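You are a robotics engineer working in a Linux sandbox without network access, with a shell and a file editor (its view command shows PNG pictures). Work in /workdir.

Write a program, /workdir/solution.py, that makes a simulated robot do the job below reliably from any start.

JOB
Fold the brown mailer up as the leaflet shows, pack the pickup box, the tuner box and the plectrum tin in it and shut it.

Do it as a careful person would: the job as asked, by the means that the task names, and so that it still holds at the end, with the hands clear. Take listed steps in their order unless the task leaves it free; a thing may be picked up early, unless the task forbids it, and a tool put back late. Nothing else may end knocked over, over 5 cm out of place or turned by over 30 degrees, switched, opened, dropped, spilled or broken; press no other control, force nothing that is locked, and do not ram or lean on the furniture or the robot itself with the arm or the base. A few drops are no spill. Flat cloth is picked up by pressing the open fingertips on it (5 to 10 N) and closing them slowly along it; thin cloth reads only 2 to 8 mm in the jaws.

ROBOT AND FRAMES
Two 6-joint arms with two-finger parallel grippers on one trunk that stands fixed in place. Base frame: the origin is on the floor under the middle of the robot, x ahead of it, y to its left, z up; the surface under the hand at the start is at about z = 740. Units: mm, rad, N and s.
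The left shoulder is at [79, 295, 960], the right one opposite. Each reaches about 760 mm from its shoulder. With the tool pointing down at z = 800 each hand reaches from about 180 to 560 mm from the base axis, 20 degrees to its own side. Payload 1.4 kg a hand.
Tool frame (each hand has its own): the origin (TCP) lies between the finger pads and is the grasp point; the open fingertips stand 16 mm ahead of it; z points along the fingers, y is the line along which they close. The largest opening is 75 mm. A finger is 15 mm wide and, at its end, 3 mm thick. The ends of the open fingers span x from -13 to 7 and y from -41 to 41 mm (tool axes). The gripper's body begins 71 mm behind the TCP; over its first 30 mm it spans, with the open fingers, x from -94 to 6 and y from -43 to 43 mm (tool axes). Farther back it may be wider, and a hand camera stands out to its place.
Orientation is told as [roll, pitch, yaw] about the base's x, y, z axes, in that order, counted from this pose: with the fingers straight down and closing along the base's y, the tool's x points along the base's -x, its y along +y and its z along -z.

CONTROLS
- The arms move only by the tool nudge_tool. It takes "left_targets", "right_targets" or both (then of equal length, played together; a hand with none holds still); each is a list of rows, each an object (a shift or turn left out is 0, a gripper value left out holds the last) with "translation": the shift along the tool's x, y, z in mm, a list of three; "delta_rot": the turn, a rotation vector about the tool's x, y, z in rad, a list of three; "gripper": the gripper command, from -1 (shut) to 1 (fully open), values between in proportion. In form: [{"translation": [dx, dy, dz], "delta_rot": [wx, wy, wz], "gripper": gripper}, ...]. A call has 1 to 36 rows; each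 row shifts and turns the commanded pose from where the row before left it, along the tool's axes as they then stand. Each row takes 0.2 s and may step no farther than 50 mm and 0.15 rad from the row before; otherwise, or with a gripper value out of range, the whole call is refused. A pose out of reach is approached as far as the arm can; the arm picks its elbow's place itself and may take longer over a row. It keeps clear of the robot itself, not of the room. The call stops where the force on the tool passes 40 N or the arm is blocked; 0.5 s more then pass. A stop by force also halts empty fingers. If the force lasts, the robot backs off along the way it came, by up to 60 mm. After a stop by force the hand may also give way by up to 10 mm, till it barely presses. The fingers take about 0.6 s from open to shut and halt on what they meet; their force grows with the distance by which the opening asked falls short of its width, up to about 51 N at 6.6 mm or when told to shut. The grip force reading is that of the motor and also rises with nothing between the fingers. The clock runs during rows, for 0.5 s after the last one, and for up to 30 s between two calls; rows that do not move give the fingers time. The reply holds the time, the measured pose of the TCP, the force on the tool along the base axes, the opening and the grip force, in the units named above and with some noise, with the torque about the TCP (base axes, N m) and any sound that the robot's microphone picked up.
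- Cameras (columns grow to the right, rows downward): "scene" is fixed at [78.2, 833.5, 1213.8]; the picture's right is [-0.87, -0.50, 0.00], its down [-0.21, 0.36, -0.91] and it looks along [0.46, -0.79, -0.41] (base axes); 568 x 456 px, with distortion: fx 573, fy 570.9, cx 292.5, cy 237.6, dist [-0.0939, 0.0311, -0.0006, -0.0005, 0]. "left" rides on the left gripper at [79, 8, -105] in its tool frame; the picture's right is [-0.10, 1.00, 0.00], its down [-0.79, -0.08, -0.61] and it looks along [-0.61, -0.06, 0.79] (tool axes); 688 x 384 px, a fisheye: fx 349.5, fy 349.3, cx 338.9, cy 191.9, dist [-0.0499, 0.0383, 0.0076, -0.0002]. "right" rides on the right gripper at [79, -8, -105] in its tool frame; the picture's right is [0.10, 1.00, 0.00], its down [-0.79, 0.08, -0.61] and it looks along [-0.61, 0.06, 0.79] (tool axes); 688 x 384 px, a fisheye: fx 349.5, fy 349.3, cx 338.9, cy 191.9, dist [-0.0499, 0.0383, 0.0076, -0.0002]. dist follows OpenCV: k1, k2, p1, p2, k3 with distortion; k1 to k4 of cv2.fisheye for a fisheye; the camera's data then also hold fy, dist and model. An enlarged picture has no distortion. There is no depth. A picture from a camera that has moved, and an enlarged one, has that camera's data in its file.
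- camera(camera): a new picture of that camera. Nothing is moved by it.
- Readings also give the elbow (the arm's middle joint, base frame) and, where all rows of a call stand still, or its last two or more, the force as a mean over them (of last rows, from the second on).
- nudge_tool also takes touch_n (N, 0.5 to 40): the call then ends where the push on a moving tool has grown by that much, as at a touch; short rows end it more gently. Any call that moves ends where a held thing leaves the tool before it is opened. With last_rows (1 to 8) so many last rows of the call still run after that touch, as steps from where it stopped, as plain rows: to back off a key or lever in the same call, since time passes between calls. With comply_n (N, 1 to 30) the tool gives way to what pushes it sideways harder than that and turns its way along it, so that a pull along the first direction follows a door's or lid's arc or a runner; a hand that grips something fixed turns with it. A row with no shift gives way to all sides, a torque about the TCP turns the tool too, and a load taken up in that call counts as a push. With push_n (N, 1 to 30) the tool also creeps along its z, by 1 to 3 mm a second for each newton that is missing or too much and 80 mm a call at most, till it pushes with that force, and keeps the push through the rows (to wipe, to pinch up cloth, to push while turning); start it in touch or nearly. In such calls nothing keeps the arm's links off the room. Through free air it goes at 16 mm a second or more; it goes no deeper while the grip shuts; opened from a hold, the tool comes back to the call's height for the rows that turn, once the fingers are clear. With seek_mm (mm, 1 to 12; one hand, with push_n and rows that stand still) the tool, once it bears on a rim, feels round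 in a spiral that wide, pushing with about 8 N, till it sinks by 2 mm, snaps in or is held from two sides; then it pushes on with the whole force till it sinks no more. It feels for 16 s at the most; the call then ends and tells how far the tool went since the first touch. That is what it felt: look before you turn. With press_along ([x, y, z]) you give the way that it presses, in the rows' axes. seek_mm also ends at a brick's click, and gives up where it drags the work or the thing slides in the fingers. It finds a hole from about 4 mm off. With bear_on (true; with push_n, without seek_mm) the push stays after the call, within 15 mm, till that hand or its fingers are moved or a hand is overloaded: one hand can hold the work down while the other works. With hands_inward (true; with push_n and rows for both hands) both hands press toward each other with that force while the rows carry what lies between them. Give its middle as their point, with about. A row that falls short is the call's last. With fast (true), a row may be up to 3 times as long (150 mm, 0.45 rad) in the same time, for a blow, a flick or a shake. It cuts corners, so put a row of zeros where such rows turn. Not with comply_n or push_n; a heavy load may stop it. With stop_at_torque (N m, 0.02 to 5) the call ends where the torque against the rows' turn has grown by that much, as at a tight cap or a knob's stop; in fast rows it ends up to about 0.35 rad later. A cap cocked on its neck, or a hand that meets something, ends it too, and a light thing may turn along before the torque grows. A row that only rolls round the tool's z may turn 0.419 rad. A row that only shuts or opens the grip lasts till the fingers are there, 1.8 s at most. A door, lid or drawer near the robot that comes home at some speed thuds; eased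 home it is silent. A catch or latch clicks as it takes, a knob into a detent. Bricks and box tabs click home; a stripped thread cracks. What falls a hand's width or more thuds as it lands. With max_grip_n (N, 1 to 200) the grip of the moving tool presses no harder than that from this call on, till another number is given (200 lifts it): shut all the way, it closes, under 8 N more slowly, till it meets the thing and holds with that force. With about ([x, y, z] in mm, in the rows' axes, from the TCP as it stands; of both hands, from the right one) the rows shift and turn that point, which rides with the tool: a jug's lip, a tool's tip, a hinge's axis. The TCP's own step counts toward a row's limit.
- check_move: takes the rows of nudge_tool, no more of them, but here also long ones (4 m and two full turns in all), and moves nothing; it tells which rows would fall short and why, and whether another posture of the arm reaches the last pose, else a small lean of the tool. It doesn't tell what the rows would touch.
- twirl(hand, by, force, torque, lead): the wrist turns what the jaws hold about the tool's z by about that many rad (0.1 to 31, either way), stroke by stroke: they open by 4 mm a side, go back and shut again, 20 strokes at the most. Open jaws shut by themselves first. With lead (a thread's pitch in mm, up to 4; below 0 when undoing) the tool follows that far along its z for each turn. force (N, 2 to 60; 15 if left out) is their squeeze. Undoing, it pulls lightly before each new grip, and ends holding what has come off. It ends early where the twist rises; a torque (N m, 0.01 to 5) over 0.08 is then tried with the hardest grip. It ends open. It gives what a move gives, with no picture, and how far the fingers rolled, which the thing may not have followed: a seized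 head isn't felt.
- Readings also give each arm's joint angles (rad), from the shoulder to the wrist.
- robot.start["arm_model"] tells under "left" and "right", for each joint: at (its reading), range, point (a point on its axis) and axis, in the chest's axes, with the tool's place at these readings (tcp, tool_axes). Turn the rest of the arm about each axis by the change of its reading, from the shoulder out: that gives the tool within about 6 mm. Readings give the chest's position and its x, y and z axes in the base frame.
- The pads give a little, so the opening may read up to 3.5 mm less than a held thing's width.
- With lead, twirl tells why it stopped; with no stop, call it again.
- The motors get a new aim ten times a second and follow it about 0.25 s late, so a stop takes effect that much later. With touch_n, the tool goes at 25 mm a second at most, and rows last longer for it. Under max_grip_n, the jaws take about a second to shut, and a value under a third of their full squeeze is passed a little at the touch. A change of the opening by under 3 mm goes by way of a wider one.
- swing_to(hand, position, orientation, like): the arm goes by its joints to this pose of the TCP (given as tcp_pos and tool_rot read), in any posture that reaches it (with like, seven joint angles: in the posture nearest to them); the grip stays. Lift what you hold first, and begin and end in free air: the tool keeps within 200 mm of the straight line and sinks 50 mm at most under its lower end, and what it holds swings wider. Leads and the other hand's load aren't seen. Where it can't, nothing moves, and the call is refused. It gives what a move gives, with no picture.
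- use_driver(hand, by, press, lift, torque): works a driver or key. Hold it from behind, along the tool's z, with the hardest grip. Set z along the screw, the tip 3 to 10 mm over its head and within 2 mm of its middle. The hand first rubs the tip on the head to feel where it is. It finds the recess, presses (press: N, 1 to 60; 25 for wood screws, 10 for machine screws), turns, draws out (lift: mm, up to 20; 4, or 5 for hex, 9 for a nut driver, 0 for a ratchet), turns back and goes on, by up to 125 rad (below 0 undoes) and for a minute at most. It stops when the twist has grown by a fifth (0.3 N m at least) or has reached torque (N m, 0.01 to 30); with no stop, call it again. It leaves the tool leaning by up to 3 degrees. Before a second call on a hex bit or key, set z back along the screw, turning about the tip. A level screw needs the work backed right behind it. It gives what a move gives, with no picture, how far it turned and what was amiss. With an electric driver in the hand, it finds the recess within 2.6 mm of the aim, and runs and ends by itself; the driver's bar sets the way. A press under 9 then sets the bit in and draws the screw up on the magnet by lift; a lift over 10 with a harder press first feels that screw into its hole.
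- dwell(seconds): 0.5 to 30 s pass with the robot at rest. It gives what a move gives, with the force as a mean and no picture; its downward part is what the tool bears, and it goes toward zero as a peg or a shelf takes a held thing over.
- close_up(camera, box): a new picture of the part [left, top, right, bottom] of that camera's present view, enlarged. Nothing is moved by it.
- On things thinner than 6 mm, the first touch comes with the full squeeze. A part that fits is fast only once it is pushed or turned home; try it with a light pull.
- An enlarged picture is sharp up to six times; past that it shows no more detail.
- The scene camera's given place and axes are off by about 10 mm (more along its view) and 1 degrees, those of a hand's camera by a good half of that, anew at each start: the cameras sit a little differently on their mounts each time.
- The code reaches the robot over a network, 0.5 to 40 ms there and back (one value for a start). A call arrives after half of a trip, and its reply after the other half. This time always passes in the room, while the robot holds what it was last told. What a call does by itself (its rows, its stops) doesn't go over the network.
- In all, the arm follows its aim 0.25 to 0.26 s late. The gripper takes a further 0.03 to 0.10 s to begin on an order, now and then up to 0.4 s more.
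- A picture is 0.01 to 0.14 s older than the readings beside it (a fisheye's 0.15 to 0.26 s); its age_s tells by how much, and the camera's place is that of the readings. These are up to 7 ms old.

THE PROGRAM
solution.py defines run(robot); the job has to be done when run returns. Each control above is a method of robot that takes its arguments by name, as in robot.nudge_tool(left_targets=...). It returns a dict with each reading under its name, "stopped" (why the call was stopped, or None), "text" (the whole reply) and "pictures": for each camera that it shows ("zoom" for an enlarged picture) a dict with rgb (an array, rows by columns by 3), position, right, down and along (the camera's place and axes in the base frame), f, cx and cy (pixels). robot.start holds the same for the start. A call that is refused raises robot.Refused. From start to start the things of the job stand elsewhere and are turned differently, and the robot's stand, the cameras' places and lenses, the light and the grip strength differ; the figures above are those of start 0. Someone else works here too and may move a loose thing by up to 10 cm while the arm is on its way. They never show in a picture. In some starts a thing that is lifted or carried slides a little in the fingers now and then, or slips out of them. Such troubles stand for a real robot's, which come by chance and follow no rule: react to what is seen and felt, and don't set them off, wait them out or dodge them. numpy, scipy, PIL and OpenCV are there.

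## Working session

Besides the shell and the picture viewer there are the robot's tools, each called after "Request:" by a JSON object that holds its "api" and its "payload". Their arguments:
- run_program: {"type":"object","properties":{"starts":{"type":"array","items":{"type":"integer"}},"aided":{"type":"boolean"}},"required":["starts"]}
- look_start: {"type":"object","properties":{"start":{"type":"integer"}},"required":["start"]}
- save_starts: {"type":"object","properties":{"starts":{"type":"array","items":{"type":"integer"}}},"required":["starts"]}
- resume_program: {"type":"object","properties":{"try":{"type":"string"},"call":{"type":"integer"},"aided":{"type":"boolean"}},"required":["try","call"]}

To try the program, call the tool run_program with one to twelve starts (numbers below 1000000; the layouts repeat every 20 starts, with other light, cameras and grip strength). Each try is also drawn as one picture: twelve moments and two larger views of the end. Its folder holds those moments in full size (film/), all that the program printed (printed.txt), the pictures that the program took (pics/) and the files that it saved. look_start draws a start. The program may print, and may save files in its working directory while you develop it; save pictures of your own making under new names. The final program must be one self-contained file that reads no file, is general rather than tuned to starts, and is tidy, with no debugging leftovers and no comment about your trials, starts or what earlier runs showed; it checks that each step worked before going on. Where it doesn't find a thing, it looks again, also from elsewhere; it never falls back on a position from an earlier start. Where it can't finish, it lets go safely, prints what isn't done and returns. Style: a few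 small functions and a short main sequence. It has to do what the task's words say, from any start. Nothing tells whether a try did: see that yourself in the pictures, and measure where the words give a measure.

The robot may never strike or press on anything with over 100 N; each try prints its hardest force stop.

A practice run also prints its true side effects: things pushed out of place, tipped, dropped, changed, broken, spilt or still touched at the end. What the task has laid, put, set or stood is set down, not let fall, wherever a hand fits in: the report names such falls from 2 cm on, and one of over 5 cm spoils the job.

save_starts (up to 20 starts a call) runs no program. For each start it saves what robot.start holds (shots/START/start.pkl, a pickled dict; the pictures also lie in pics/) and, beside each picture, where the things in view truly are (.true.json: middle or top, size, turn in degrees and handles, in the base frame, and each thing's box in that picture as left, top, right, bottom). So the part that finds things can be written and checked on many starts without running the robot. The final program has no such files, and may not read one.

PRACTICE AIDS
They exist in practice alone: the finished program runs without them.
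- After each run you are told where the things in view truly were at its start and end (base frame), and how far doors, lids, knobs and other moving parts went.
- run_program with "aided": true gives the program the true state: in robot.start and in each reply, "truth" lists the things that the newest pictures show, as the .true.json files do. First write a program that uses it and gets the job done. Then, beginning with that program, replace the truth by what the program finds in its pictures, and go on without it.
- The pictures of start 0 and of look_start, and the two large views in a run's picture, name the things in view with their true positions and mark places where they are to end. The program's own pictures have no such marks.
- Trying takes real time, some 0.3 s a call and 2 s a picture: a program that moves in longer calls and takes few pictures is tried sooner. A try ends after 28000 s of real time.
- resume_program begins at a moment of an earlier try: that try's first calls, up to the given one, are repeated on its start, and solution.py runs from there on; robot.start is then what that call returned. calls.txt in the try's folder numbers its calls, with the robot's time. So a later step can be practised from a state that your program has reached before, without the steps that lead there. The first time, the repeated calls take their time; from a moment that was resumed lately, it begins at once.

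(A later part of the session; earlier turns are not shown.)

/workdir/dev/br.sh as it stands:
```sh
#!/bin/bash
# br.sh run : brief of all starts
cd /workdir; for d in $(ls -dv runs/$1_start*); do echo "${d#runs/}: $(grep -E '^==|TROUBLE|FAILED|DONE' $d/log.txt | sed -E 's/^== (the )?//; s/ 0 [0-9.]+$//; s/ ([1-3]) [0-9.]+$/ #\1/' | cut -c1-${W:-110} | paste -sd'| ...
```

```bash
cd /workdir; cat src/g_lid.py src/y_main.py; cat dev/e30.py
```

```text
# ---------------------------------------------------------------- the lid

LEAN = 84
LID = Crease(BACK.at(LEAN, 67.8, behind=0), (1, 0, 0))


def flap_crease(lid, lean=LEAN):
    return Crease(BACK.at(lean, 67.8, behind=0) + 99.6 * LID.along(lid), LID.along(lid), LID.along(lid + 90))


def wing_crease(side):
    return Crease(LID.at(LEAN, 50, side * 77.1, 0), (0, side, 0), LID.along(LEAN + 90))


SLANT = 65


def lid_hand(rig, side, box, angle=LEAN):
    """A hand that comes at the lid's edge from the side, one finger in front of the lid and one behind."""
    return Hand(rig, side, box, turn((0, 1, 0), 90 - angle) @ leaning(side, SLANT, 0, (0, 1, 0)))


def hold_lid(rig, side, box, angles):
    """Grip the lid's edge over a wing, wherever it leans, and stand it nearly upright."""
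    lid, lean = Crease(BACK.at(angles['back'], 67.8, behind=0), (1, 0, 0)), angles['back'] + angles['lid']
    grip_edge(lid_hand(rig, side, box, max(lean, LEAN)), lid.at(lean, 46, side * 68, -25 * sin(angles[NAME[side] + ' wing'])), 70, 100)
    rig.go(side, lid_hand(rig, side, box).at(LID.at(LEAN, 46, side * 68, 0)), step=15, tag='stood')


def hold_rim(rig, side, box):
    """Press the box down by a side wall's top edge, which lies between the fingertips; gives the way out again."""
    hand = Hand(rig, side, box, leaning(side, 60))
    hand.point = vec(-2, np.sign(hand.R[2, 1]) * 6, 16)
    way = [(*hand.at((0, side * 135, 110)), 12), hand.at((0, side * 95, 77))]
    hand.go(*way, step=30, free=True)
    hand.go(hand.at((0, side * 79.5, 75)), hand.at((0, side * 80, 69)), box[:3, :3] @ (0, -3 * side, -22), step=6, tag='hold')
    hand.go((), push_n=20, bear_on=True, press_along=(-rig[side].pose[2, :3]).tolist(), tag='bear')
    return side, way[::-1]


def crease_flap(rig, side, box, angles):
    """Grip the flap and break in the lid's crease and its own. A lid that hangs forward is first bent back."""
    def place(lid, angle):
        return flap_crease(lid).at(angle, 24, side * 46, 0)

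    start, bend = np.clip(angles['back'] + angles['lid'], 80, 150), np.clip(angles['flap'], 0, 60)
    grip_edge(lid_hand(rig, side, box, min(start + bend, 158)), place(start, bend))
    first = ((110, 45, -1), (80, 50, -3), (66, 66, -4)) if start > 110 else ((84, max(bend, 25), -2), (84, 55, -2))
    for lid, angle, force in (*first, (78, 90, -3), (100, 60, 1), (115, 45, 2), (126, 38, 3), (118, 42, 0), (109, 44, 0)):
        rig.go(side, lid_hand(rig, side, box, lid + angle).at(place(lid, angle), LID.force(lid, force)), step=15, tag=f'c{lid}')
    rig.go(side, 44, backed(rig[side].goal, 75), step=25, tag='let go')


def fingertip(hand, opening, front=True):
    """The end of the pad of the finger that is nearer to the robot, or of the other one."""
    return vec(0, np.sign(hand.R[0, 1]) * (-1 if front else 1) * opening / 2, 16)


def wing_grip(rig, side, box, angle, opening, force=0, behind=3, reach=38):
    """The waypoint with the front fingertip on a wing's outer face."""
    wing, hand = wing_crease(side), lid_hand(rig, side, box)
    hand.point = fingertip(hand, opening)
    return *hand.at(wing.at(angle, reach, 0, behind), wing.force(angle, force)), opening


def fold_wing(rig, side, box, angles):
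    """Break in a wing's crease, push the wing round with one finger, then squeeze it toward the lid with both."""
    bend = angles[NAME[side] + ' wing']
    if bend < 45:
        grip_edge(lid_hand(rig, side, box), wing_crease(side).at(0, 20, behind=max(0, -30 * sin(bend))), distance=82)
        carry(rig, side, [wing_crease(side).turned(box, angle) for angle in (15, 30, 45, 60, 45, 32)], step=15, tag='bent')
        rig.go(side, 44, backed(rig[side].goal, 65), step=25, tag='let go')
    rig.go(side, wing_grip(rig, side, box, 0, 40, behind=15, reach=90), wing_grip(rig, side, box, 0, 40, behind=12), step=30, free=True, tag='behind')
    rig.go(side, *[wing_grip(rig, side, box, angle, opening, 1.2 * (angle < 130), 6 if angle < 60 else 2)
                   for angle, opening in ((40, 45), (70, 55), (100, 52), (120, 42), (140, 31), (160, 17))], step=10, tag='round')
    rig.go(side, (*wing_grip(rig, side, box, 175, 7)[:2], 0), step=5, rest=2, tag='squeezed')
    note('   N', rig.reply[NAME[side] + '_grasp_force'])


def leave_wings(rig, box):
    rig.move({side: [wing_grip(rig, side, box, angle, opening) for angle, opening in ((140, 33), (110, 50), (80, 55))]
              + [wing_grip(rig, side, box, 80, 55, behind=60)] for side in NAME}, step=15, tag='off')


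def shut_lid(rig, side, box):
    """Lead the flap round with the front finger, take lid and flap down between both, and press the lid home with the rear one."""
    hand = Hand(rig, side, box, None)

    def at(place, ahead, opening, force, front=True):
        hand.R = leaning(side, 32, ahead, (0, 1, 0))
        hand.point = fingertip(hand, opening, front)
        return *hand.at(place, force), opening

    def on_flap(lid, angle, ahead, opening, onward, down=0, reach=44, behind=2):
        flap = flap_crease(lid, 91)
        return at(flap.at(angle, reach, 0, behind), ahead, opening, flap.force(angle, onward) + down * DOWN)

    def on_lid(lid, reach, ahead, opening, force, behind=2):
        return at(LID.at(lid, reach, 0, behind), ahead, opening, LID.force(lid, force), False)

    above = on_flap(101, 44, 0, 74, 0, 0, 54, 18)
    hand.go((frame(p=box[:3, 1] * side * 110) @ above[0], 74), above, step=30, free=True, tag='above')
    for stage in ((114, 54, 0, 74, .7), (131, 68, 3, 74, 1.1), (136, 80, 6, 74, 1.6), (136, 95, 9, 70, 2.3), (136, 108, 13, 61, 2.8),
                  (138, 115, 16, 56, 3), (141, 119, 19, 51, 2.5, 1.5), (147, 119, 24, 51, 2, 2.5), (155, 119, 29, 52, 2, 2.5)):
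        hand.go(on_flap(*stage), step=6, tag=f'v{stage[0]},{stage[1]}')
    hand.go(on_lid(160, 54, 15, 66, 4), step=6, tag='off flap')
    hand.go(on_lid(168, 55, 3, 74, 4), on_lid(180, 58, 0, 74, 6), step=8, tag='pressed')
    hand.go(on_lid(180, 58, 0, 74, 0, 100), step=15, tag='off')


# ---------------------------------------------------------------- the job

def draw_back(rig):
    """Let go and take both hands out of the work, along their fingers."""
    for side, arm in rig.arms.items():
        arm.relax()
        for way in (arm.width + 14 * (arm.width > 1), backed(arm.goal, 35), frame(p=(0, 0, 30)) @ backed(arm.goal, 80)):
            with suppress(Failed):
                rig.go(side, way, step=15)


def recover(rig, bench):
    """After trouble, put down a thing that is still held, and draw back."""
    hold = bench and bench.hold
    if hold and hold.is_kept(rig):
        with suppress(Failed):
            here = rig[hold.side].goal
            rig.go(hold.side, frame(p=(0, 0, max(0, TABLE + 120 - here[2, 3]))) @ here, beside(bench, hold.side), step=15)
            put_aside(rig, bench, hold, keep_out(bench))
    draw_back(rig)


def attempt(rig, bench, job, step, aims, done):
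    """Take a step till a look shows that it has worked."""
    for count in range(S.get('tries', 4)):
        note('==', job, count, rig.reply['time_s']); S['job'] = job
        try:
            step()
            bench.look(rig, aims=aims)
        except Failed as trouble:
            note('TROUBLE', str(trouble)[:150]); shot(rig, 'trouble', (0, 0, 70), 190)
            print(f'Trouble with {job}: {trouble}')
            recover(rig, bench)
            bench.look(rig, aims=aims)
        if done(bench.angles):
            return
    raise Failed('it does not come out as it should')


def in_the_way(rig, bench):
    """The things that lie where the work will be, the worst first, and the map of that."""
    spare = keep_out(bench, pry_side(rig, bench.box))
    margins = {name: bench.room.at(footprint(name, T), spare).min() for name, T in bench.things.items()}
    return sorted((name for name in margins if margins[name] < 3), key=margins.get), spare


def make_room(rig, bench):
    names, spare = in_the_way(rig, bench)
    for name in names:
        put_aside(rig, bench, pick(rig, bench, name, 0), spare)


def pinch_wing(rig, bench, side):
    """Take hold of a wing of the flat blank, prying it up unless it already stands off the table."""
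    ahead = wing_slant(rig, side, bench.box)
    if bench.angles[NAME[side] + ' wing'] > 18:
        grip_edge(Hand(rig, side, bench.box, leaning(side, 45, ahead)), (177, side * 104, 28), 52, 70)
    else:
        holder = hold_down(rig, -side, frame(p=apply(bench.box, (150, -side * 50, 0))), (0, 0), 18, 10, opening=20, force=22)
        bench.confirm(rig, side)
        pinch_panel(rig, side, bench.box, 177, 77.1, 58.4, 35, ahead)
        let_up(rig, holder)


def raise_back(rig, bench):
    side = pry_side(rig, bench.box)
    if bench.angles['back'] < 18:
        pinch_wing(rig, bench, side)
        drag(rig, bench, side, flat_station(bench))
        start_walls(rig, side, bench.box)
        drag(rig, bench, side, bench.station)
        rig.go(side, 56, backed(rig[side].goal, 55), step=15)
        bench.look(rig, aims={'back': 35, 'front': 14})
    if bench.angles['back'] >= 18:
        holder = hold_down(rig, -side, bench.box, (-31, 0), inward=20, ahead=min(44, 44 - (381 - bench.box[0, 3]) / 3), force=18)
        bench.confirm(rig, side)
        fold_back(rig, side, bench.box, bench.angles)
        let_up(rig, holder)


def raise_front(rig, bench):
    restation(rig, bench)
    holder = hold_down(rig, LEFT, bench.box, (29, 8), inward=40, force=22, brace=vec(-3, 0, 0), entry=0)
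    bench.confirm(rig, RIGHT)
    fold_front(rig, RIGHT, bench.box)
    let_up(rig, holder)


def turn_ears(rig, bench, side):
    """The fingers that hold the floor down are open, which keeps the front and the back wall from leaning in."""
    restation(rig, bench)
    holder = hold_down(rig, -side, bench.box, (0, -side * 34), inward=30, opening=56, entry=4)
    bench.confirm(rig, side)
    for name, wall in (('front', FRONT), ('back', BACK)):
        if bench.angles[f'{NAME[side]} {name} ear'] <= 68:
            fold_ear(rig, side, bench.box, wall, bench.angles[name])
    stand_by(rig, side, bench.box)
    let_up(rig, holder)


def raise_side(rig, bench, side):
    restation(rig, bench)
    holder = hold_wall(rig, -side, bench.box, bench.angles)
    bench.confirm(rig, side)
    flatten_wing(rig, side, bench.box, bench.angles)
    bench.look(rig, side)
    fold_side(rig, side, bench.box, bench.angles)
    stand_by(rig, side, bench.box)
    let_up(rig, holder)


def pack(rig, bench, name):
    hold = pick(rig, bench, name, 20)
    if not hold.packs or gap(bench.box, bench.station)[0] > 30:
        put_aside(rig, bench, hold, keep_out(bench))
        hold = pick(rig, bench, name, 100)
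    if hold.packs and put_in(rig, bench, hold, CARD + sum(size[2] for key, size in THINGS.items() if key not in bench.things)):
        del bench.things[name]


def fold_wings(rig, bench):
    """While one wing is flat, a hand holds the lid there; the last wing is folded against the hand that keeps the first."""
    last = flatter_wing(bench)
    flat = bench.angles[NAME[last] + ' wing'] < 45
    if flat:
        restation(rig, bench)
        hold_lid(rig, last, bench.box, bench.angles)
        bench.confirm(rig, -last)
    fold_wing(rig, -last, bench.box, bench.angles)
    if flat:
        rig.go(last, 40, backed(rig[last].goal, 95), step=25, free=True)
    bench.look(rig, last)
    fold_wing(rig, last, bench.box, bench.angles)
    set_crease(rig)
    leave_wings(rig, bench.box)


def shut(rig, bench):
    holder = hold_rim(rig, LEFT, bench.box)
    bench.confirm(rig, RIGHT)
    crease_flap(rig, RIGHT, bench.box, bench.angles)
    bench.look(rig, RIGHT, aims={'lid': 8, 'flap': 43})
    shut_lid(rig, RIGHT, bench.box)
    let_up(rig, holder)
    rig.go(RIGHT, bench.box @ tool(vec(-60, -60, 225), leaning(RIGHT, 35, 10, (0, 1, 0))))


def steps(rig, bench):
    """The job's steps: what each is, how it is taken, the angles that it aims at and how to tell that it has worked."""
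    yield 'making room', lambda: make_room(rig, bench), {}, lambda a: not in_the_way(rig, bench)[0]
    yield 'the back wall', lambda: raise_back(rig, bench), {'back': 85}, lambda a: a['back'] > 70
    yield 'the front wall', lambda: raise_front(rig, bench), {'front': 82}, lambda a: a['front'] > 70
    for side, name in NAME.items():
        ears = {name + ' front ear': 94, name + ' back ear': 86}
        yield f'the {name} ears', lambda: turn_ears(rig, bench, side), ears, lambda a: min(map(a.get, ears)) > 68
    for side, name in reversed(NAME.items()):
        wall, clicks = {f'{name} {part}': 90 for part in ('outer', 'top', 'inner')}, rig.clicks
        yield f'the {name} side', lambda: raise_side(rig, bench, side), wall, lambda a: rig.clicks > clicks and a[name + ' outer'] > 78
    for thing in THINGS:
        yield f'packing the {thing}', lambda: pack(rig, bench, thing), {}, lambda a: thing not in bench.things
    wings = {'left wing': 104, 'right wing': 104}
    yield "the lid's wings", lambda: fold_wings(rig, bench), wings, lambda a: min(map(a.get, wings)) > 86
    yield 'shutting the lid', lambda: shut(rig, bench), {'lid': 91, 'flap': 87}, lambda a: a['back'] + a['lid'] > 170


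def run(robot):
    rig, bench, job = Rig(robot), None, 'finding the mailer and the things'
    try:
        bench = Bench(rig, calibrate(rig))
        for job, *step in steps(rig, bench):
            attempt(rig, bench, job, *step)
    except Failed as trouble:
        recover(rig, bench)
        print(f'Not done: {job} and all that comes after it ({trouble}).')
    else:
        print('The mailer is folded, packed and shut.')
_mv=Rig.move
def mv(s,paths,tag='',**k):
    """my own faults, to try the retries"""
    r=_mv(s,paths,tag=tag,**k); I=S.get('faults',[]); side=next(iter(paths))
    if I and I[0]=='side' and tag=='rolled' or I and I[0]=='lside' and tag=='down' and side==LEFT:
        I.pop(0); raise Failed('INJECT side')
    if I and I[0]=='A' and tag=='v138,115':
        I.pop(0); s.go(side,74,backed(s[side].goal,110),step=15); raise Failed('INJECT A')
    if I and I[0]=='B' and tag=='v131,68':
        I.pop(0); h=Hand(s,side,S['box'],leaning(side,32,0,(0,1,0))); h.point=fingertip(h,74,False)
        h.go(*[h.at(LID.at(a,66,0,2),LID.force(a,3)) for a in (135,150,165,176)],step=8,tag='B'); h.go(h.at(LID.at(176,66,0,120)),step=15); raise Failed('INJECT B')
    return r
Rig.move=mv
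def run(robot):
    S['both']=1; t=[t for t in robot.start['truth'] if t['name']=='brown mailer'][0]['centre']
    plan={(267,1):[],(295,-7):['A'],(406,-94):['B'],(378,130):['side','A'],(373,4):['B','A'],(311,18):['lside','B'],(374,-3):['A','B'],(309,84):['side','B'],(371,-60):['lside','A']}
    S['faults']=next((v for k,v in plan.items() if np.hypot(k[0]-t[0],k[1]-t[1])<2),[]); note('faults',S['faults'])
    job(robot,0,tries=4)
```

```bash
cd /workdir; W=140 dev/br.sh 094; cat src/h_handling.py
```

```text
094_start1001: making room|back wall|front wall|left ears|right ears|right side|left side|packing the pickup box|packing the tuner box|packing the plectrum tin|lid's wings|shutting the lid|TROUBLE INJECT A|shutting the lid #1|shutting the lid #2|shutting the lid #3|TROUBLE the right hand cannot reach [ 360. -122.  913.]|FAILED it does not come out as it should 1240.1
094_start123456: making room|back wall|front wall|left ears|right ears|right side|TROUBLE INJECT side|right side #1|right side #2|right side #3|FAILED it does not come out as it should 943.6
094_start298009: making room|back wall|front wall|left ears|left ears #1|right ears|right side|left side|packing the pickup box|packing the tuner box|packing the plectrum tin|lid's wings|shutting the lid|DONE 1101.6
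094_start310000: making room|back wall|front wall|left ears|left ears #1|right ears|right side|TROUBLE INJECT side|right side #1|left side|packing the pickup box|packing the tuner box|packing the plectrum tin|lid's wings|shutting the lid|TROUBLE INJECT A|shutting the lid #1|shutting the lid #2|shutting the lid #3|FAILED it does not come out as it should 1439.4
094_start421002: making room|back wall|front wall|left ears|right ears|right side|left side|packing the pickup box|packing the tuner box|packing the plectrum tin|lid's wings|shutting the lid|TROUBLE INJECT B|shutting the lid #1|TROUBLE INJECT A|shutting the lid #2|DONE 1159.2
094_start532003: making room|back wall|front wall|left ears|right ears|right side|left side|TROUBLE INJECT side|left side #1|packing the pickup box|packing the tuner box|packing the plectrum tin|lid's wings|shutting the lid|TROUBLE INJECT B|shutting the lid #1|TROUBLE the right hand cannot reach [ 290. -132.  899.]|shutting the lid #2|TROUBLE the right hand cannot reach [ 288. -135.  900.]|shutting the lid #3|TROUBLE the right hand cannot reach [ 289. -135.  900.]|FAILED it does not come out as it should 1231.8
094_start800014: making room|back wall|front wall|left ears|right ears|right side|left side|packing the pickup box|packing the tuner box|packing the plectrum tin|lid's wings|shutting the lid|TROUBLE INJECT B|shutting the lid #1|DONE 1083.7
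094_start865006: making room|back wall|front wall|left ears|right ears|right side|left side|packing the pickup box|packing the tuner box|packing the plectrum tin|lid's wings|shutting the lid|TROUBLE INJECT A|shutting the lid #1|TROUBLE INJECT B|shutting the lid #2|shutting the lid #3|FAILED it does not come out as it should 1231.8
094_start976007: making room|back wall|front wall|left ears|right ears|right side|left side|TROUBLE INJECT side|left side #1|packing the pickup box|packing the tuner box|packing the plectrum tin|lid's wings|shutting the lid|TROUBLE INJECT A|shutting the lid #1|shutting the lid #2|shutting the lid #3|FAILED it does not come out as it should 1348.8


# ---------------------------------------------------------------- moving the things

WORK_X = 382


class Bench:
    """What is known of the table: the room on it, the things' frames, and the mailer's frame and angles."""

    def __init__(self, rig, box):
        self.box, self.angles, self.things, self.hold = box, dict.fromkeys(PANELS, 0), {}, None
        views = []
        for x, y, ahead in ((300, 120, -8), (420, 120, 15), (420, 230, 15), (330, 230, 0)):
            rig.move({side: [(frame(leaning(side, 0, ahead), (x, side * y, 965)), 75)] for side in NAME})
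            views += [rig.look(side) for side in NAME]
        for name in THINGS:
            share, T = max((sight_thing(view, name) for view in views), key=lambda sight: sight[0])
            self.things[name] = T if share > .55 else search_thing(rig, name, 0)
        self.room = Room(views, box, self.things)
        self.lane = self.room.lane()
        self.station = on_table(WORK_X, self.lane, 0)

    def look(self, rig, *sides, aims=()):
        """Find the mailer's place and angles anew with the given hands, or both; from elsewhere if need be."""
        sides = sides or NAME
        for back, out, up, inward in ((85, 170, 170, 30), (85, 135, 215, 20), (45, 215, 195, 38)):
            place = np.maximum(self.box[:3, 3] + (-back, 0, up), (285, -np.inf, 0))
            ahead = 4 + min(0, self.box[0, 3] - back - 285) / 4
            rig.move({side: [tool(place + (0, side * out, 0), leaning(side, inward, ahead)), 75] for side in sides}, free=True, rest=1)
            seen = sight_mailer(rig, [rig.look(side) for side in sides], self.box, self.angles, dict(aims))
            if seen:
                self.box, self.angles = seen
                return
        raise Failed('the mailer is not to be seen')

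    def confirm(self, rig, side):
        """Look with the free hand whether the mailer is still where the other hand has gone for it."""
        before = self.box
        self.look(rig, side)
        if np.greater(gap(before, self.box), (25, .2)).any():
            raise Failed('the mailer is no longer where it was')

    def crowding(self, name, points):
        """How deep points of a hand would be in what stands around a thing."""
        height = np.clip(2 * (15 - self.room.at(points)), -100, 120)
        for other, T in self.things.items():
            if other != name:
                height = np.maximum(height, 30 - 3 * outside(T, THINGS[other], points))
        if self.angles['back'] > 45:
            height = np.maximum(height, 250 - 10 * outside(self.box @ frame(p=(10, 0, 0)), (140, 270), points))
        return np.clip(height + TABLE - points[:, 2], 0, 40).max()


def drag(rig, bench, side, target):
    """Slide the mailer to a place by the panel that a hand holds."""
    for pulls_left in (3, 2, 1, 0):
        bench.look(rig, -side)
        if rig[side].width < 1:
            raise Failed('the card has left the fingers')
        if not pulls_left or np.less(gap(bench.box, target), (9, .06)).all():
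            return
        carry(rig, side, [blend(bench.box, target, share) @ inverse(bench.box) for share in (.25, .5, .75, 1)], step=12, tag='dragged')
        bench.box = target


def flatter_wing(bench):
    """The side at which the lid is better gripped; the left, if both will do."""
    return LEFT if bench.angles['left wing'] < max(45, bench.angles['right wing']) else RIGHT


def restation(rig, bench, aside=0):
    """Bring a mailer that has strayed back to its station, or so far to the left of it, by its raised lid."""
    side, target = flatter_wing(bench), bench.station @ frame(p=(0, aside, 0))
    if np.greater(gap(bench.box, target), (22, .17)).any():
        hold_lid(rig, side, bench.box, bench.angles)
        drag(rig, bench, side, target)
        rig.go(side, 44, backed(rig[side].goal, 105), step=25)
        bench.look(rig)


def give_room(rig, bench, name):
    """Have the mailer at its station, or farther off where its wing would keep a hand from a thing."""
    u, v, _ = apply(inverse(bench.station), bench.things[name][:3, 3])
    restation(rig, bench, -np.sign(v) * np.clip(np.interp(u, (115, 260), (205, 160)) - abs(v), 0, 90))


def search_thing(rig, name, lane):
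    """Look for a thing from one place after another."""
    for x, y, ahead in ((330, 240, 0), (420, 250, 15), (300, 240, -10), (330, 330, 0), (430, 330, 20)):
        rig.move({side: [(frame(leaning(side, 5, ahead), (x, lane + side * y, 965)), 75)] for side in NAME})
        share, T = max((sight_thing(rig.look(side), name) for side in NAME), key=lambda sight: sight[0])
        if share > .55:
            return T
    raise Failed(f'the {name} is not to be seen')


def spun(T, degrees):
    return T @ frame(turn((0, 0, 1), degrees))


class Grasp:
    """A hold on a thing: across its width, or after an odd number of quarter turns its length, with the fingers slanting."""

    def __init__(self, name, side, quarters, askew, slant):
        self.name, self.side, self.quarters, self.askew, self.slant = name, side, quarters, askew, slant
        self.width = THINGS[name][1 - quarters % 2]
        self.opening = min(75, self.width + 22 + abs(askew) / 2)
        self.packs = quarters % 2 == 0 and 10 < slant < 35
        R = leaning(side, 0, slant)
        self.hold = frame(R, (*-(R @ (-5, 0, 10))[:2], 3.5 - (R @ lowest_tip(R, 0))[2]))

    def pose(self, T, askew=0):
        return spun(T, 90 * self.quarters + askew) @ self.hold

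    def cost(self, bench, T, askew=0):
        pose = self.pose(T, askew)
        return (bench.crowding(self.name, apply(pose, np.vstack(hand_shape(self.opening)))) + abs(self.slant - 12) / 8 + abs(askew) / 3
                + 3 * pose[0, 0] + 2 * (self.quarters % 2) + 8 * (self.side * (T[1, 3] - bench.box[1, 3]) < 0))

    def is_kept(self, rig):
        return rig[self.side].opening == 0 and abs(rig[self.side].width - self.width) < 7

    def in_reach(self, rig, T, askew=0):
        pose = self.pose(T, askew)
        return rig[self.side].reaches(backed(pose, 90), frame(p=(0, 0, 35)) @ pose, frame(p=(6, 0, 0)) @ pose)


def grasps(rig, bench, name, penalty):
    """The holds on a thing that are in reach, best first."""
    T = bench.things[name]
    holds = [Grasp(name, side, quarters, askew, slant) for side in NAME for quarters in range(4) for askew in (0, -18, 18)
             for slant in (0, 12, 22, 32, 42) if THINGS[name][1 - quarters % 2] + abs(askew) < 66]
    holds.sort(key=lambda hold: hold.cost(bench, T, hold.askew) + penalty * (not hold.packs))
    return (hold for hold in holds if hold.in_reach(rig, T, hold.askew))


def keep_out(bench, wing=None):
    """Distance of each cell from where the mailer and the hands will come low over the table."""
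    work, outline = bench.station, [(u, v, 0) for u, v in mirrored(OUTLINE)]
    zones = [apply(work, corners((length, 2 * v, 0))[[0, 2, 6, 4]] + (u, 0, 0)) for u, length, v in ((-15, 100, 290), (5, 220, 190), (75, 350, 160))]
    if wing:
        zones += [apply(blend(bench.box, flat_station(bench), share), outline) for share in np.linspace(0, 1, 6)]
        zones += [apply(bench.box, corners((90, 100, 0))[[0, 2, 6, 4]] + (195, wing * 130, 0))]
        zones += [apply(work, corners((190, 458, 0))[[0, 2, 6, 4]] - (40, 0, 0))]
    mask = np.ones(Room.CELLS.shape[:2], 'u1')
    for zone in zones:
        cv2.fillPoly(mask, [np.round((zone - Room.CELLS[0, 0])[:, 1::-1] / 5).astype('i4')], 0)
    return 5 * (distance_transform_edt(mask) - distance_transform_edt(1 - mask))


def flat_station(bench):
    """Where the blank is laid square to the robot: no nearer to the leaflet than need be."""
    return on_table(np.clip(bench.box[0, 3], 300, 345), bench.lane, 0)


def footprint(name, T):
    size = THINGS[name]
    return apply(T, grid(np.linspace(-.5, .5, 5) * size[0], np.linspace(-.5, .5, 3) * size[1], 0).reshape(-1, 3))


def free_spot(rig, bench, hold, spare):
    """A place out of the way at which a held thing can be put down, and later be taken for packing."""
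    name, here = hold.name, bench.things[hold.name]

    def merit(T):
        points = footprint(name, T)
        gaps = [outside(other, THINGS[key], points).min() - 14 for key, other in bench.things.items() if key != name]
        margin = min(bench.room.at(points).min() - 20, bench.room.at(points, spare).min(), *gaps)
        return min(margin, 20) - np.linalg.norm(T[:2, 3] - here[:2, 3]) / 50 - 3 * abs(T[1, 0])

    spots = [on_table(x, bench.lane + hold.side * v, yaw) for x in range(290, 640, 10) for v in range(150, 420, 10) for yaw in (0, 45, 90, 135)]
    spots = [spun(T, half) for T in sorted(spots, key=merit, reverse=True)[:250] for half in (0, 180)]
    spots.sort(key=lambda T: hold.cost(bench, T) / 2 - merit(T))
    for T in spots:
        if hold.in_reach(rig, T) and any(Grasp(name, hold.side, q, 0, slant).in_reach(rig, T) for q in (0, 2) for slant in (12, 25)):
            return T
    raise Failed(f'there is no room to put the {name} aside')


def beside(bench, side, R=None):
    """A pose beside the mailer, at which a hand may turn freely."""
    return frame(leaning(side) if R is None else R, (335, bench.lane + side * 260, TABLE + 135))


def still_there(rig, bench, side, name):
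    """Look at a thing from nearby and note its place; False if that is not where it was."""
    before = bench.things[name]
    share, T = sight_thing(rig.look(side), name)
    note('   sight', name, share * 100., flat_place(T) if share else '', truthing(name))
    if share < .55:
        T = search_thing(rig, name, bench.lane)
    T = bench.things[name] = min((T, spun(T, 180)), key=lambda T: gap(T, before)[1])
    return share >= .55 and np.less(gap(T, before), (12, .2)).all()


def pick(rig, bench, name, penalty):
    """Take a thing up; gives the hold. One that will not do for packing counts as worse by the penalty."""
    for looks in (2, 2, 2, 1, 1, 0):
        if bench.angles['back'] > 45:
            give_room(rig, bench, name)
        hold = next(grasps(rig, bench, name, penalty), None)
        if hold is None:
            raise Failed(f'the {name} is out of reach')
        side, pose = hold.side, hold.pose(bench.things[name], hold.askew)
        note('pick', name, side, hold.quarters, hold.askew, hold.slant, hold.cost(bench, bench.things[name], hold.askew))
        rig.move({side: [(beside(bench, side), hold.opening), beside(bench, side, pose[:3, :3])], -side: [parked(-side)]})
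        for count, distance in enumerate((90, 45)):
            rig.go(side, backed(hold.pose(bench.things[name], hold.askew), distance), free=True)
            if count < looks and not still_there(rig, bench, side, name):
                break
        else:
            T = bench.things[name]
            rig.go(side, hold.pose(T, hold.askew), step=10)
            rig.go(side, 0, rest=2, tag='grasped')
            hold.hold[::2, 3] = (inverse(spun(T, 90 * hold.quarters + hold.askew)) @ rig[side].pose)[::2, 3]
            if hold.is_kept(rig):
                bench.hold = hold
                carry(rig, side, [frame(p=(0, 0, 38))], step=15, tag='lifted')
                if hold.is_kept(rig):
                    return hold
        rig.go(side, hold.opening, backed(pose, 90), beside(bench, side, pose[:3, :3]))
    raise Failed(f'the {name} could not be taken up')


def lower(rig, hold, pose):
    """Lower a held thing till it bears; False if something is in the way."""
    rig.go(hold.side, pose, 3 * DOWN, step=6, tag='set')
    return rig[hold.side].pose[2, 3] < pose[2, 3] + 7


def release(rig, hold):
    rig.go(hold.side, FREE, hold.width + 9, rest=2)
    rig.go(hold.side, backed(rig[hold.side].goal, 30), step=10, tag='left')


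def put_aside(rig, bench, hold, spare):
    side, lift = hold.side, frame(p=(0, 0, 38))
    for _ in range(4):
        spot = free_spot(rig, bench, hold, spare)
        pose = hold.pose(spot)
        halfway = on_table(*np.mean([flat_place(T @ inverse(hold.hold)) for T in (rig[side].goal, pose)], 0)) @ hold.hold
        rig.go(side, lift @ halfway, lift @ pose, step=25, free=True, tag='aside')
        if not hold.is_kept(rig) or lower(rig, hold, pose):
            break
        rig.go(side, (lift @ pose, FREE), step=15)
        spare = np.minimum(spare, outside(spot, THINGS[hold.name], Room.CELLS) - 25)
    release(rig, hold)
    bench.things[hold.name] = spot
    rig.go(side, (backed(pose, 90), 75))
    still_there(rig, bench, side, hold.name)
    rig.go(side, beside(bench, side, pose[:3, :3]), beside(bench, side))


def put_in(rig, bench, hold, level):
    """Bring a thing into the mailer from the front and set it down at a level; True if it is then seen there."""
    def at(u, v, w, ahead):
        R = turn((0, 1, 0), -ahead) @ turn((0, 0, 1), -90 * side)
        return bench.box @ tool(vec(u, side * v, w), R, vec(0, 0, THINGS[hold.name][2] / 2)) @ hold.hold

    side, here = hold.side, rig[hold.side].goal
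    way = [beside(bench, side), at(-35, 190, 110, 15), at(-25, 70, 105, 20), at(0, 0, 95, 20)]
    rig.go(side, backed(here, 50), beside(bench, side, here[:3, :3]), *way, step=30, free=True, tag='over')
    bench.confirm(rig, -side)
    if hold.is_kept(rig):
        rig.go(side, at(10, 0, max(50, level + 25), 16), step=10, free=True, tag='in')
        lower(rig, hold, at(13, 0, level + 10, 12))
        release(rig, hold)
        rig.go(side, at(8, 0, level + 55, 16), step=15)
    rig.go(side, way[-1], (at(-20, 10, 125, 20), 75), step=25)
    share, T = sight_thing(rig.look(side), hold.name, level)
    note('   packed', hold.name, share * 100., flat_place(inverse(bench.box) @ T) if share else '', truthing(hold.name))
    rig.go(side, *way[-2::-1])
    return share > .3 and outside(bench.box, (70, 110), T[:3, 3]) == 0
```

```bash
cd /workdir; cat src/b_arms.py; cat dev/devlib.py
```

```text
# ---------------------------------------------------------------- arms

def hand_shape(opening):
    """Points on the two fingers, the gripper's body and its camera, in the tool's axes."""
    slices = ((16, -8, 2), (0, -20, 6.5), (-20, -35, 12), (-40, -55, 19), (-58, -97, 24))
    finger = vec(*[(x, opening / 2 + y, z) for z, back, thick in slices for x in (4, back / 2, back) for y in (0, thick)])
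    body = vec(*[(x, y, z) for x in (4, -46, -97) for y in (-43, 0, 43) for z in (-71, -90)])
    return finger, finger * (1, -1, 1), body, vec((100, 25, -105), (100, -25, -105), (-76, 0, -200))


class Arm:
    """One arm: its model, its errors (joint offsets, base, camera mount) and its present aim."""
    JOINTS = [0, 1, 3, 4, 5, 6]
    STIFFNESS = vec(80, 80, 80, 10, 10, 10) * 1000
    SPREAD = np.r_[[.012] * 3, [.04] * 3, [10] * 3, [.005] * 3, [5] * 3, [.009] * 3]

    def __init__(self, side, start):
        self.side, self.name = side, NAME[side]
        model, chest = start['arm_model'][self.name], vec(*start['chest position'])
        self.at, limits, points, axes = (np.array(model[k])[self.JOINTS] for k in ('at', 'range', 'point', 'axis'))
        self.range = (limits + [.045, -.045]).T
        self.range[0, 2] = .45
        self.points, self.axes = points + chest, axes / np.linalg.norm(axes, axis=1)[:, None]
        self.home = frame(Rotation.from_matrix(np.array(model['tool_axes']).T).as_matrix(), model['tcp'] + chest)
        self.errors = np.zeros(18)
        self.read(start)
        self.opening = self.width
        self.relax()
        self.start_afresh()

    def relax(self):
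        """Aim at where the arm is, with no push."""
        self.aim, self.push, self.bearing, self.contact = self.joints, np.zeros(3), False, TIP

    def start_afresh(self):
        """Count the next rows from where the arm is."""
        self.sent = np.r_[self.joints, self.opening]

    def chain(self, joints):
        """The tool pose as the robot reckons it, and the joints' points and axes."""
        R, t, points, axes = np.eye(3), np.zeros(3), [], []
        for point, axis, angle in zip(self.points, self.axes, joints - self.at):
            points.append(R @ point + t)
            axes.append(R @ axis)
            R = R @ rotation(axis * angle)
            t = points[-1] - R @ point
        return frame(R, t) @ self.home, np.array(points), np.array(axes)

    def solve(self, T, joints, limits=(-np.inf, np.inf)):
        """The joint angles near the given ones for a reckoned pose, and the miss that is left."""
        for _ in range(40):
            now, points, axes = self.chain(joints)
            miss = np.r_[T[:3, 3] - now[:3, 3], 150 * rotvec(T[:3, :3] @ now[:3, :3].T)]
            J = np.vstack([np.cross(axes, now[:3, 3] - points).T, 150 * axes.T])
            wanted = joints + 1e-6 * np.sign(J.T @ miss)
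            J *= np.clip(wanted, *limits) == wanted
            step = np.linalg.solve(J.T @ J + (4 + np.linalg.norm(miss) * 20) * np.eye(6), J.T @ miss)
            if abs(step).max() < 3e-5:
                break
            joints = np.clip(joints + step * min(1, .4 / abs(step).max()), *limits)
        return joints, np.linalg.norm(miss)

    def base(self, errors):
        shoulder = frame(p=self.points[0])
        return shoulder @ offset(errors[6:12]) @ inverse(shoulder)

    def true_pose(self, joints, errors=None):
        errors = self.errors if errors is None else errors
        return self.base(errors) @ self.chain(joints + errors[:6])[0]

    def true_camera(self, joints, given, errors=None):
        errors = self.errors if errors is None else errors
        mount = frame(p=(79, 0, -105))
        in_tool = mount @ offset(errors[12:]) @ inverse(mount) @ inverse(self.chain(joints)[0]) @ given
        return self.true_pose(joints, errors) @ in_tool

    def joints_for(self, T, near=None):
        near = self.aim if near is None else near
        joints, miss = self.solve(inverse(self.base(self.errors)) @ T, near + self.errors[:6], self.range + self.errors[:6])
        return joints - self.errors[:6], miss

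    def reaches(self, *poses):
        joints = self.at
        for T in poses:
            joints, miss = self.joints_for(T, joints)
            if miss > 1:
                return False
        return True

    def read(self, reply):
        R = Rotation.from_euler('xyz', reply[self.name + '_tool_rot']).as_matrix() * [-1, 1, -1]
        rough = np.array(reply[self.name + '_joint angles'])[self.JOINTS]
        self.joints = self.solve(frame(R, reply[self.name + '_tcp_pos']), rough)[0]
        self.width = reply[self.name + '_grip_width']
        self.force = vec(*reply[self.name + '_ft_force'])

    @property
    def pose(self):
        return self.true_pose(self.joints)

    @property
    def goal(self):
        return self.true_pose(self.aim)

    def leg(self, waypoint):
        """Pose, force and opening before and after a waypoint."""
        before = [self.goal, self.push, self.opening]
        after = list(before)
        for part in waypoint if isinstance(waypoint, tuple) else (waypoint,):
            after[2 - np.ndim(part)] = part
        return before, after

    def head_for(self, T, push, opening):
        """Aim at a true pose; gives the joints and the opening to ask for, so that the fingertips push with a force there."""
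        self.aim, miss = self.joints_for(T)
        if miss > 2: far(self.name, T[:3, 3], miss, self.aim)
        if miss > 30 and not S.get('fake'):
            raise Failed(f'the {self.name} hand cannot reach {T[:3, 3].round()}')
        self.push, self.opening = push, opening
        pose, points, axes = self.chain(self.aim)
        levers = np.cross(axes, apply(pose, self.contact) - points)
        give = levers @ push / self.STIFFNESS
        give /= max(1, np.linalg.norm(give @ levers) / 138, abs(give[1]) / .14)
        return np.r_[np.clip(self.aim + give, *self.range), opening]

    def row(self, target):
        step = inverse(self.chain(self.sent[:6])[0]) @ self.chain(target[:6])[0]
        self.sent = target
        return {'translation': step[:3, 3].tolist(), 'delta_rot': rotvec(step[:3, :3]).tolist(),
                'gripper': float(np.clip(target[6] / 37.5 - 1, -1, 1))}

    def fall_short(self, start, end, miss):
        """Note where the command stands after a row that missed its end by a distance and an angle."""
        length = gap(self.chain(start[:6])[0], self.chain(end[:6])[0])
        self.sent = end + (start - end) * min(1, np.sum(miss * vec(1, 100)) / (length @ vec(1, 100) + 1e-6))


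class Rig:
    """Both arms and the cameras, in true coordinates."""

    def __init__(self, robot):
        self.robot = robot
        self.arms = {side: Arm(side, robot.start) for side in NAME}
        self.reply, self.clicks = robot.start, 0

    def __getitem__(self, side):
        return self.arms[side]

    def take(self, reply):
        self.reply = reply
        self.clicks += 'click' in reply['text']
        for arm in self.arms.values():
            arm.read(reply)

    def move(self, paths, step=40, rest=0, free=False, **options):
        """Play paths {side: [waypoint, ...]} together.

        A waypoint is a pose, an opening, a force to push with, or a tuple of these; what it leaves out stays.
        """
        plan = []
        for k in range(max(map(len, paths.values()))):
            legs = {self[side]: self[side].leg(path[k] if k < len(path) else ()) for side, path in paths.items()}
            count = max(self.steps(a[0], b[0], step, np.linalg.norm(a[1] - b[1]) * 2) for a, b in legs.values())
            for share in np.arange(1, count + 1) / count:
                plan.append({arm: arm.head_for(blend(a[0], b[0], share), *(x + share * (y - x) for x, y in zip(a[1:], b[1:])))
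                             for arm, (a, b) in legs.items()})
        done = self.play(plan + plan[-1:] * (rest + free), **options)
        for side in paths if free else ():
            self[side].start_afresh()
        return done

    def play(self, plan, **options):
        """Send a plan, a list of {arm: joints and opening}; False if a pose was out of reach."""
        for arm in plan[0]:
            arm.bearing = options.get('bear_on', False)
        loose = [arm for arm in self.arms.values() if not arm.bearing]
        pressing, shortfalls = {arm: arm.sent for arm in loose if arm.push.any()}, 0
        while plan and shortfalls < 4:
            plan, before = self.in_rows(plan), {arm: arm.sent for arm in plan[0]}
            rows = {arm.name + '_targets': [arm.row(entry[arm]) for entry in plan[:36]] for arm in plan[0]}
            try:
                self.take(self.robot.nudge_tool(**rows, **options))
            except self.robot.Refused as refusal:
                for arm in before:
                    arm.sent = before[arm]
                raise Failed(str(refusal)) from refusal
            stop = self.reply['stopped']
            short = re.findall(r'(\w+) hand out of reach.*?row (\d+).*?short by ([\d.]+) mm and ([\d.]+)', self.reply['text'])
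            if stop and 'left the tool' in stop:
                for arm in loose:
                    arm.start_afresh()
                first = {**pressing, **{arm: arm.sent for arm in plan[0]}}
                plan = self.in_rows([first], 12) + [{**first, **entry} for entry in plan[int(re.search(r'row (\d+)', stop)[1]):] or plan[-1:]]
            elif stop:
                for arm in self.arms.values():
                    arm.relax()
                    arm.start_afresh()
                raise Failed(stop)
            elif short:
                row, misses = int(short[0][1]), {name: vec(*miss) for name, _, *miss in short}
                for arm in plan[0]:
                    arm.fall_short([before, *plan][row - 1][arm], plan[row - 1][arm], misses.get(arm.name, 0))
                plan, shortfalls = plan[row:], shortfalls + 1
                note('   short', row, short, len(plan))
            else:
                if 'out of reach' in self.reply['text']: note('   UNPARSED', self.reply['text'][:400])
                plan = plan[36:]
        return not shortfalls

    def in_rows(self, plan, step=44):
        """The plan with no step longer than a row may be."""
        rows = [{arm: arm.sent for arm in plan[0]}]
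        for entry in plan:
            before = rows[-1]
            count = max(self.steps(arm.chain(before[arm][:6])[0], arm.chain(entry[arm][:6])[0], step) for arm in entry)
            rows += [{arm: before[arm] + (entry[arm] - before[arm]) * k / count for arm in entry} for k in range(1, count + 1)]
        return rows[1:]

    @staticmethod
    def steps(A, B, step, more=0):
        distance, angle = gap(A, B)
        return max(1, int(np.ceil(max((distance + more) / step, angle * 320 / min(step * 2.5, max(step, 40))))))

    def go(self, side, *path, **options):
        return self.move({side: path}, **options)

    def look(self, side):
        """A picture from a hand's camera, once the arm has stopped swinging."""
        self.take(self.robot.dwell(seconds=.7))
        return View(self.robot.camera(camera=NAME[side])['pictures'][NAME[side]], self[side])


# ---------------------------------------------------------------- DEV
import pickle, builtins, os
from PIL import Image
np.set_printoptions(precision=1,suppress=True,linewidth=200)
_LOG=open('log.txt','w')
def note(*a): builtins.print(*[f'{x:.1f}' if isinstance(x,float) else x for x in a],file=_LOG,flush=True)
QUIET=[0]; TR={}; S={}; FAR=[]
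def far(*a): FAR.append(a)
def short(k): return ''.join(w[0] for w in k.split())
def tr(r):
    T={t['name'].replace('brown mailer ',''):t for t in r.get('truth',[])}; TR.update(T)
    out=[]
    for k,t in T.items():
        if 'now' in t and abs(t['now']-S.get(('ang',k),0))>1.5: S['ang',k]=t['now']; out.append(f"{short(k)}={t['now']:.0f}")
        if k in('brown mailer','pickup box','tuner box','plectrum tin'):
            s=f"{short(k)}@{t['centre'][0]:.0f},{t['centre'][1]:.0f},{t['centre'][2]:.0f},{t['yaw']+90:.0f},{t['tilt']}"
            if s!=S.get(('pos',k)): S['pos',k]=s; out.append(s)
    return ' '.join(out)
class Spy:
    def __init__(s,robot): s._r=robot; s.start=robot.start; s.Refused=robot.Refused; s.n=0
    def __getattr__(s,k):
        def f(**kw):
            r=s.last=getattr(s._r,k)(**kw); s.n+=1
            if r.get('stopped') and 'left the tool' in r['stopped']: note(f'   [{s.n}] left the tool')
            return r
        return f
_move=Rig.move
def move(s,paths,tag='',**k):
    err=None
    try: ok=_move(s,paths,**k)
    except Failed as e: ok=False; err=e
    r=s.reply; f=lambda a:','.join(f'{x:.0f}' for x in a); B=S.get('box',np.eye(4))
    t=tr(r); snd=[l for l in r['text'].split('\n') if 'sound' in l or 'heard' in l]
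    if tag or (t and not QUIET[0]) or not ok or snd:
        note(f'[{s.robot.n}]{tag}',*[f"{NAME[h][0]}:{f(apply(inverse(B)@s[h].pose,TIP))} e{f(B[:3,:3].T@(s[h].pose-s[h].goal)[:3,3])} F{f(B[:3,:3].T@s[h].force)} w{s[h].width:.0f}" for h in (NAME if S.get('both') else paths)],*snd,t)
    if FAR: note('   FAR',len(FAR),*max(FAR,key=lambda a:a[2])); FAR.clear()
    if not ok: note('   STOP',r['stopped'],[l for l in r['text'].split('\n') if not l.startswith(('left_','right_','chest','time_s')) and 'joints allow' not in l])
    if err: raise err
    return ok
Rig.move=move
def begin(robot,run=None,call=None):
    rig=S['rig']=Rig(Spy(robot)); S['hist']={}
    if run:
        H=pickle.load(open(f'/workdir/runs/{run}/hist.pkl','rb')); n=max(k for k in H if k<=call); h=H[n]
        for sd,a in rig.arms.items(): v=h['arms'][sd]; a.errors,a.aim,a.opening,a.sent,a.push=v if len(v)>3 else (*v,v[1],np.zeros(3)); a.sent=np.r_[a.sent[:6],a.opening]
        S.update(h['S']); TR.update(h['TR']); rig.robot.n=call; S['hist']={k:v for k,v in H.items() if k<=n}; note('resumed',n)
    else:
        S['scene']=robot.start['pictures']['scene']; tr(robot.start)
        S['box']=calibrate(rig); t=TR.get('brown mailer')
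        if t: S['W']=S['box']@inverse(on_table(*t['centre'][:2],t['yaw']+90))
        rig.go(LEFT,75,tag='calibrated')
    S['strict']=1
    return rig
def truebox():
    S.setdefault('W',S['box']@inverse(on_table(350,23,2)))
    t=TR['brown mailer']; S['box']=S['W']@on_table(*t['centre'][:2],t['yaw']+90); return S['box']
def shot(rig,name,X=(0,0,50),half=170):
    if S.get('fake'): return
    v=View(S['scene']); X=apply(S['box'],X); c=v.pixels(X); h=half*v.picture['f']/apply(inverse(v.pose),X)[2]; H,W=v.light.shape
    r=rig.robot.close_up(camera='scene',box=[int(x) for x in(max(0,c[0]-h*1.25),max(0,c[1]-h),min(W,c[0]+h*1.25),min(H,c[1]+h))])
    im=r['pictures']['zoom']['rgb']; im=np.clip((im/255.)**.8*255*1.15,0,255).astype('u1')
    Image.fromarray(im).save(f's{rig.robot.n:03d}_{name}.png'); t=tr(r)
    if t: note(f'[{rig.robot.n}]pic {name}',t)
    return View(r['pictures']['zoom'])
def hand(rig,side,name):
    if S.get('fake'): return
    v=rig.look(side); Image.fromarray(v.picture['rgb']).save(f's{rig.robot.n:03d}_{name}.png'); t=tr(rig.robot.last)
    if t: note(f'[{rig.robot.n}]pic {name}',t)
    return v
def now(name):
    t=TR.get(name); return t['now'] if t else np.nan
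def peek(rig,side):
    if not S.get('fake'): rig.look(side); tr(rig.robot.last)
def tipshot(rig,side,name,c=None,half=22):
    if S.get('fake'): return
    if c is None:
        v=rig.look(side); c=v.pixels(apply(rig[side].pose,S['tip']))
    r=rig.robot.close_up(camera=NAME[side],box=[int(x) for x in(c[0]-half*1.8,c[1]-half,c[0]+half*1.8,c[1]+half)]); tr(r)
    Image.fromarray(r['pictures']['zoom']['rgb']).save(f's{rig.robot.n:03d}_{name}.png'); return c
def canreach(rig,side,T):
    """ask the controller about a straight move from the present aim"""
    a=rig[side]; q,miss=a.joints_for(T)
    if miss>2: return f'ik{miss:.0f}'
    step=inverse(a.chain(a.sent[:6])[0])@a.chain(q)[0]
    t=rig.robot.check_move(**{NAME[side]+'_targets':[{'translation':step[:3,3].tolist(),'delta_rot':rotvec(step[:3,:3]).tolist()}]})['text']
    import re
    m=re.search(r'row \d+: ([^\n;.]*)',t)
    return m.group(1)[-28:] if m else 'ok'

def guarded(f):
    def run(robot):
        try: f(robot)
        except Failed as e: note('FAILED',str(e)[:80]); shot(S.pop('rig'),'failed',(0,0,70),190)
    return run

def ang(rig,side,t):
    r=rig.reply; n=NAME[side]; a=[now(f'{n} {k}') for k in('outer wall','wall top','inner wall')]
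    tab=88+68*cos(a[0])+7*cos(a[0]+a[1])+69*cos(sum(a)),1.5+68*sin(a[0])+7*sin(a[0]+a[1])+69*sin(sum(a))
    note('  ',t,vec(*a),'tab %.1f %.1f'%tab,'N',r[n+'_grasp_force'],'w',rig[side].width,'walls',now('front wall'),now('back wall'))

def pack_view(v):
    return dict(picture=v.picture,pose=v.pose,side=v.arm.side if v.arm else 0)

LONG={'front':'front wall','back':'back wall','lid':'lid','flap':'tuck flap',**{f'{n} {a}':f'{n} {b}' for n in('left','right') for a,b in(('front ear','front ear'),('back ear','back ear'),('outer','outer wall'),('top','wall top'),('inner','inner wall'),('wing','lid wing'))}}
def truthing(name):
    tr(S['rig'].robot.last); t=TR.get(name)
    return '' if not t else 'true '+str(flat_place(S['W']@on_table(*t['centre'][:2],t['yaw'])))+f" z{t['centre'][2]} t{t['tilt']}"
_look=Rig.look
def look(s,side):
    v=_look(s,side); v.n=s.robot.n; v.t=tr(s.robot.last); v.seen=[t['name'].replace('brown mailer ','') for t in s.robot.last.get('truth',[])]
    if v.t: note(f'[{v.n}]pic',v.t)
    return v
Rig.look=look
LOOKS=[]
def true_mailer(): return truebox(),{k:now(v) for k,v in LONG.items()}
def record(rig,views,box,angles,out):
    LOOKS.append(dict(job=S.get('job'),aims=S.get('aims'),prior=(box,dict(angles)),out=out,true=true_mailer() if TR else None,TR=dict(TR),W=S.get('W'),hands={h:(a.pose,a.width) for h,a in rig.arms.items()},card={h:a.card for h,a in rig.arms.items()},
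        views=[dict(n=v.n,side=v.arm.side,pose=v.pose,seen=v.seen,picture={**v.picture,'rgb':cv2.imencode('.png',v.picture['rgb'])[1]}) for v in views]))
    with open('looks.pkl','ab') as f: pickle.dump(LOOKS.pop(),f)
_sight=globals().get('sight_mailer')
def sight_mailer(rig,views,box,angles,aims):
    S['qs']=[]; out=_sight(rig,views,box,angles,aims); S['aims']=aims
    record(rig,views,box,angles,out)
    if not out: note(f'[{rig.robot.n}]look NOT SEEN',S['qs']); return out
    err=[]
    if TR:
        b,a=true_mailer(); err=['| err',flat_place(inverse(b)@out[0]),*[f'{short(k)}:{v:.0f}' for k,v in a.items() if abs(v-out[1][k])>8]]
    S['box']=out[0]
    note(f'[{rig.robot.n}]look',flat_place(out[0]),*['q%.0f'%(q*100) for q in S['qs']],*[f'{short(k)}={v:.0f}' for k,v in out[1].items() if abs(v-angles[k])>2.5],*err); return out
def mark(rig,bench):
    S['marks']={**S.get('marks',{}),rig.robot.n:S['job']}; note('   mark',rig.robot.n)
    pickle.dump(dict(bench=bench.__dict__|{'room':bench.room.room},card={h:a.card for h,a in rig.arms.items()},arms={h:(a.errors,a.aim,a.opening,a.sent,a.push) for h,a in rig.arms.items()},S={k:v for k,v in S.items() if k not in('hist','rig')},TR=dict(TR)),open(f'mark{rig.robot.n}.pkl','wb'))
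def restore(robot,run,call):
    rig=S['rig']=Rig(Spy(robot)); S['hist']={}; M=pickle.load(open(f'/workdir/runs/{run}/mark{call}.pkl','rb')); S.update(M['S']); TR.update(M['TR']); rig.robot.n=call
    for h,a in rig.arms.items(): a.errors,a.aim,a.opening,a.sent,a.push=M['arms'][h]; a.card=M['card'][h]
    b=Bench.__new__(Bench); b.__dict__.update(M['bench']); b.room=Room.__new__(Room); b.room.room=M['bench']['room']
    return rig,b
def job(robot,aid=1,run=None,call=None,until=None,tries=2):
    if run: rig,bench=restore(robot,run,call); skip=S['job']
    else:
        rig=begin(robot); S['strict']=0; bench=Bench(rig,S['box']); skip=None; note('lane',bench.lane)
        for n,T in bench.things.items(): note('   thing',n,flat_place(T),truthing(n))
    S['aid']=aid; S['tries']=tries; S['strict']=0
    try:
        for st in steps(rig,bench):
            if st[0]==until: S['job']=until; mark(rig,bench); break
            if skip and st[0]!=skip: continue
            skip=None; attempt(rig,bench,*st)
        note('DONE',rig.reply['time_s'])
    except Failed as e: note('FAILED',str(e)[:80],rig.reply['time_s'])
    shot(rig,'end',(0,0,70),190)
```

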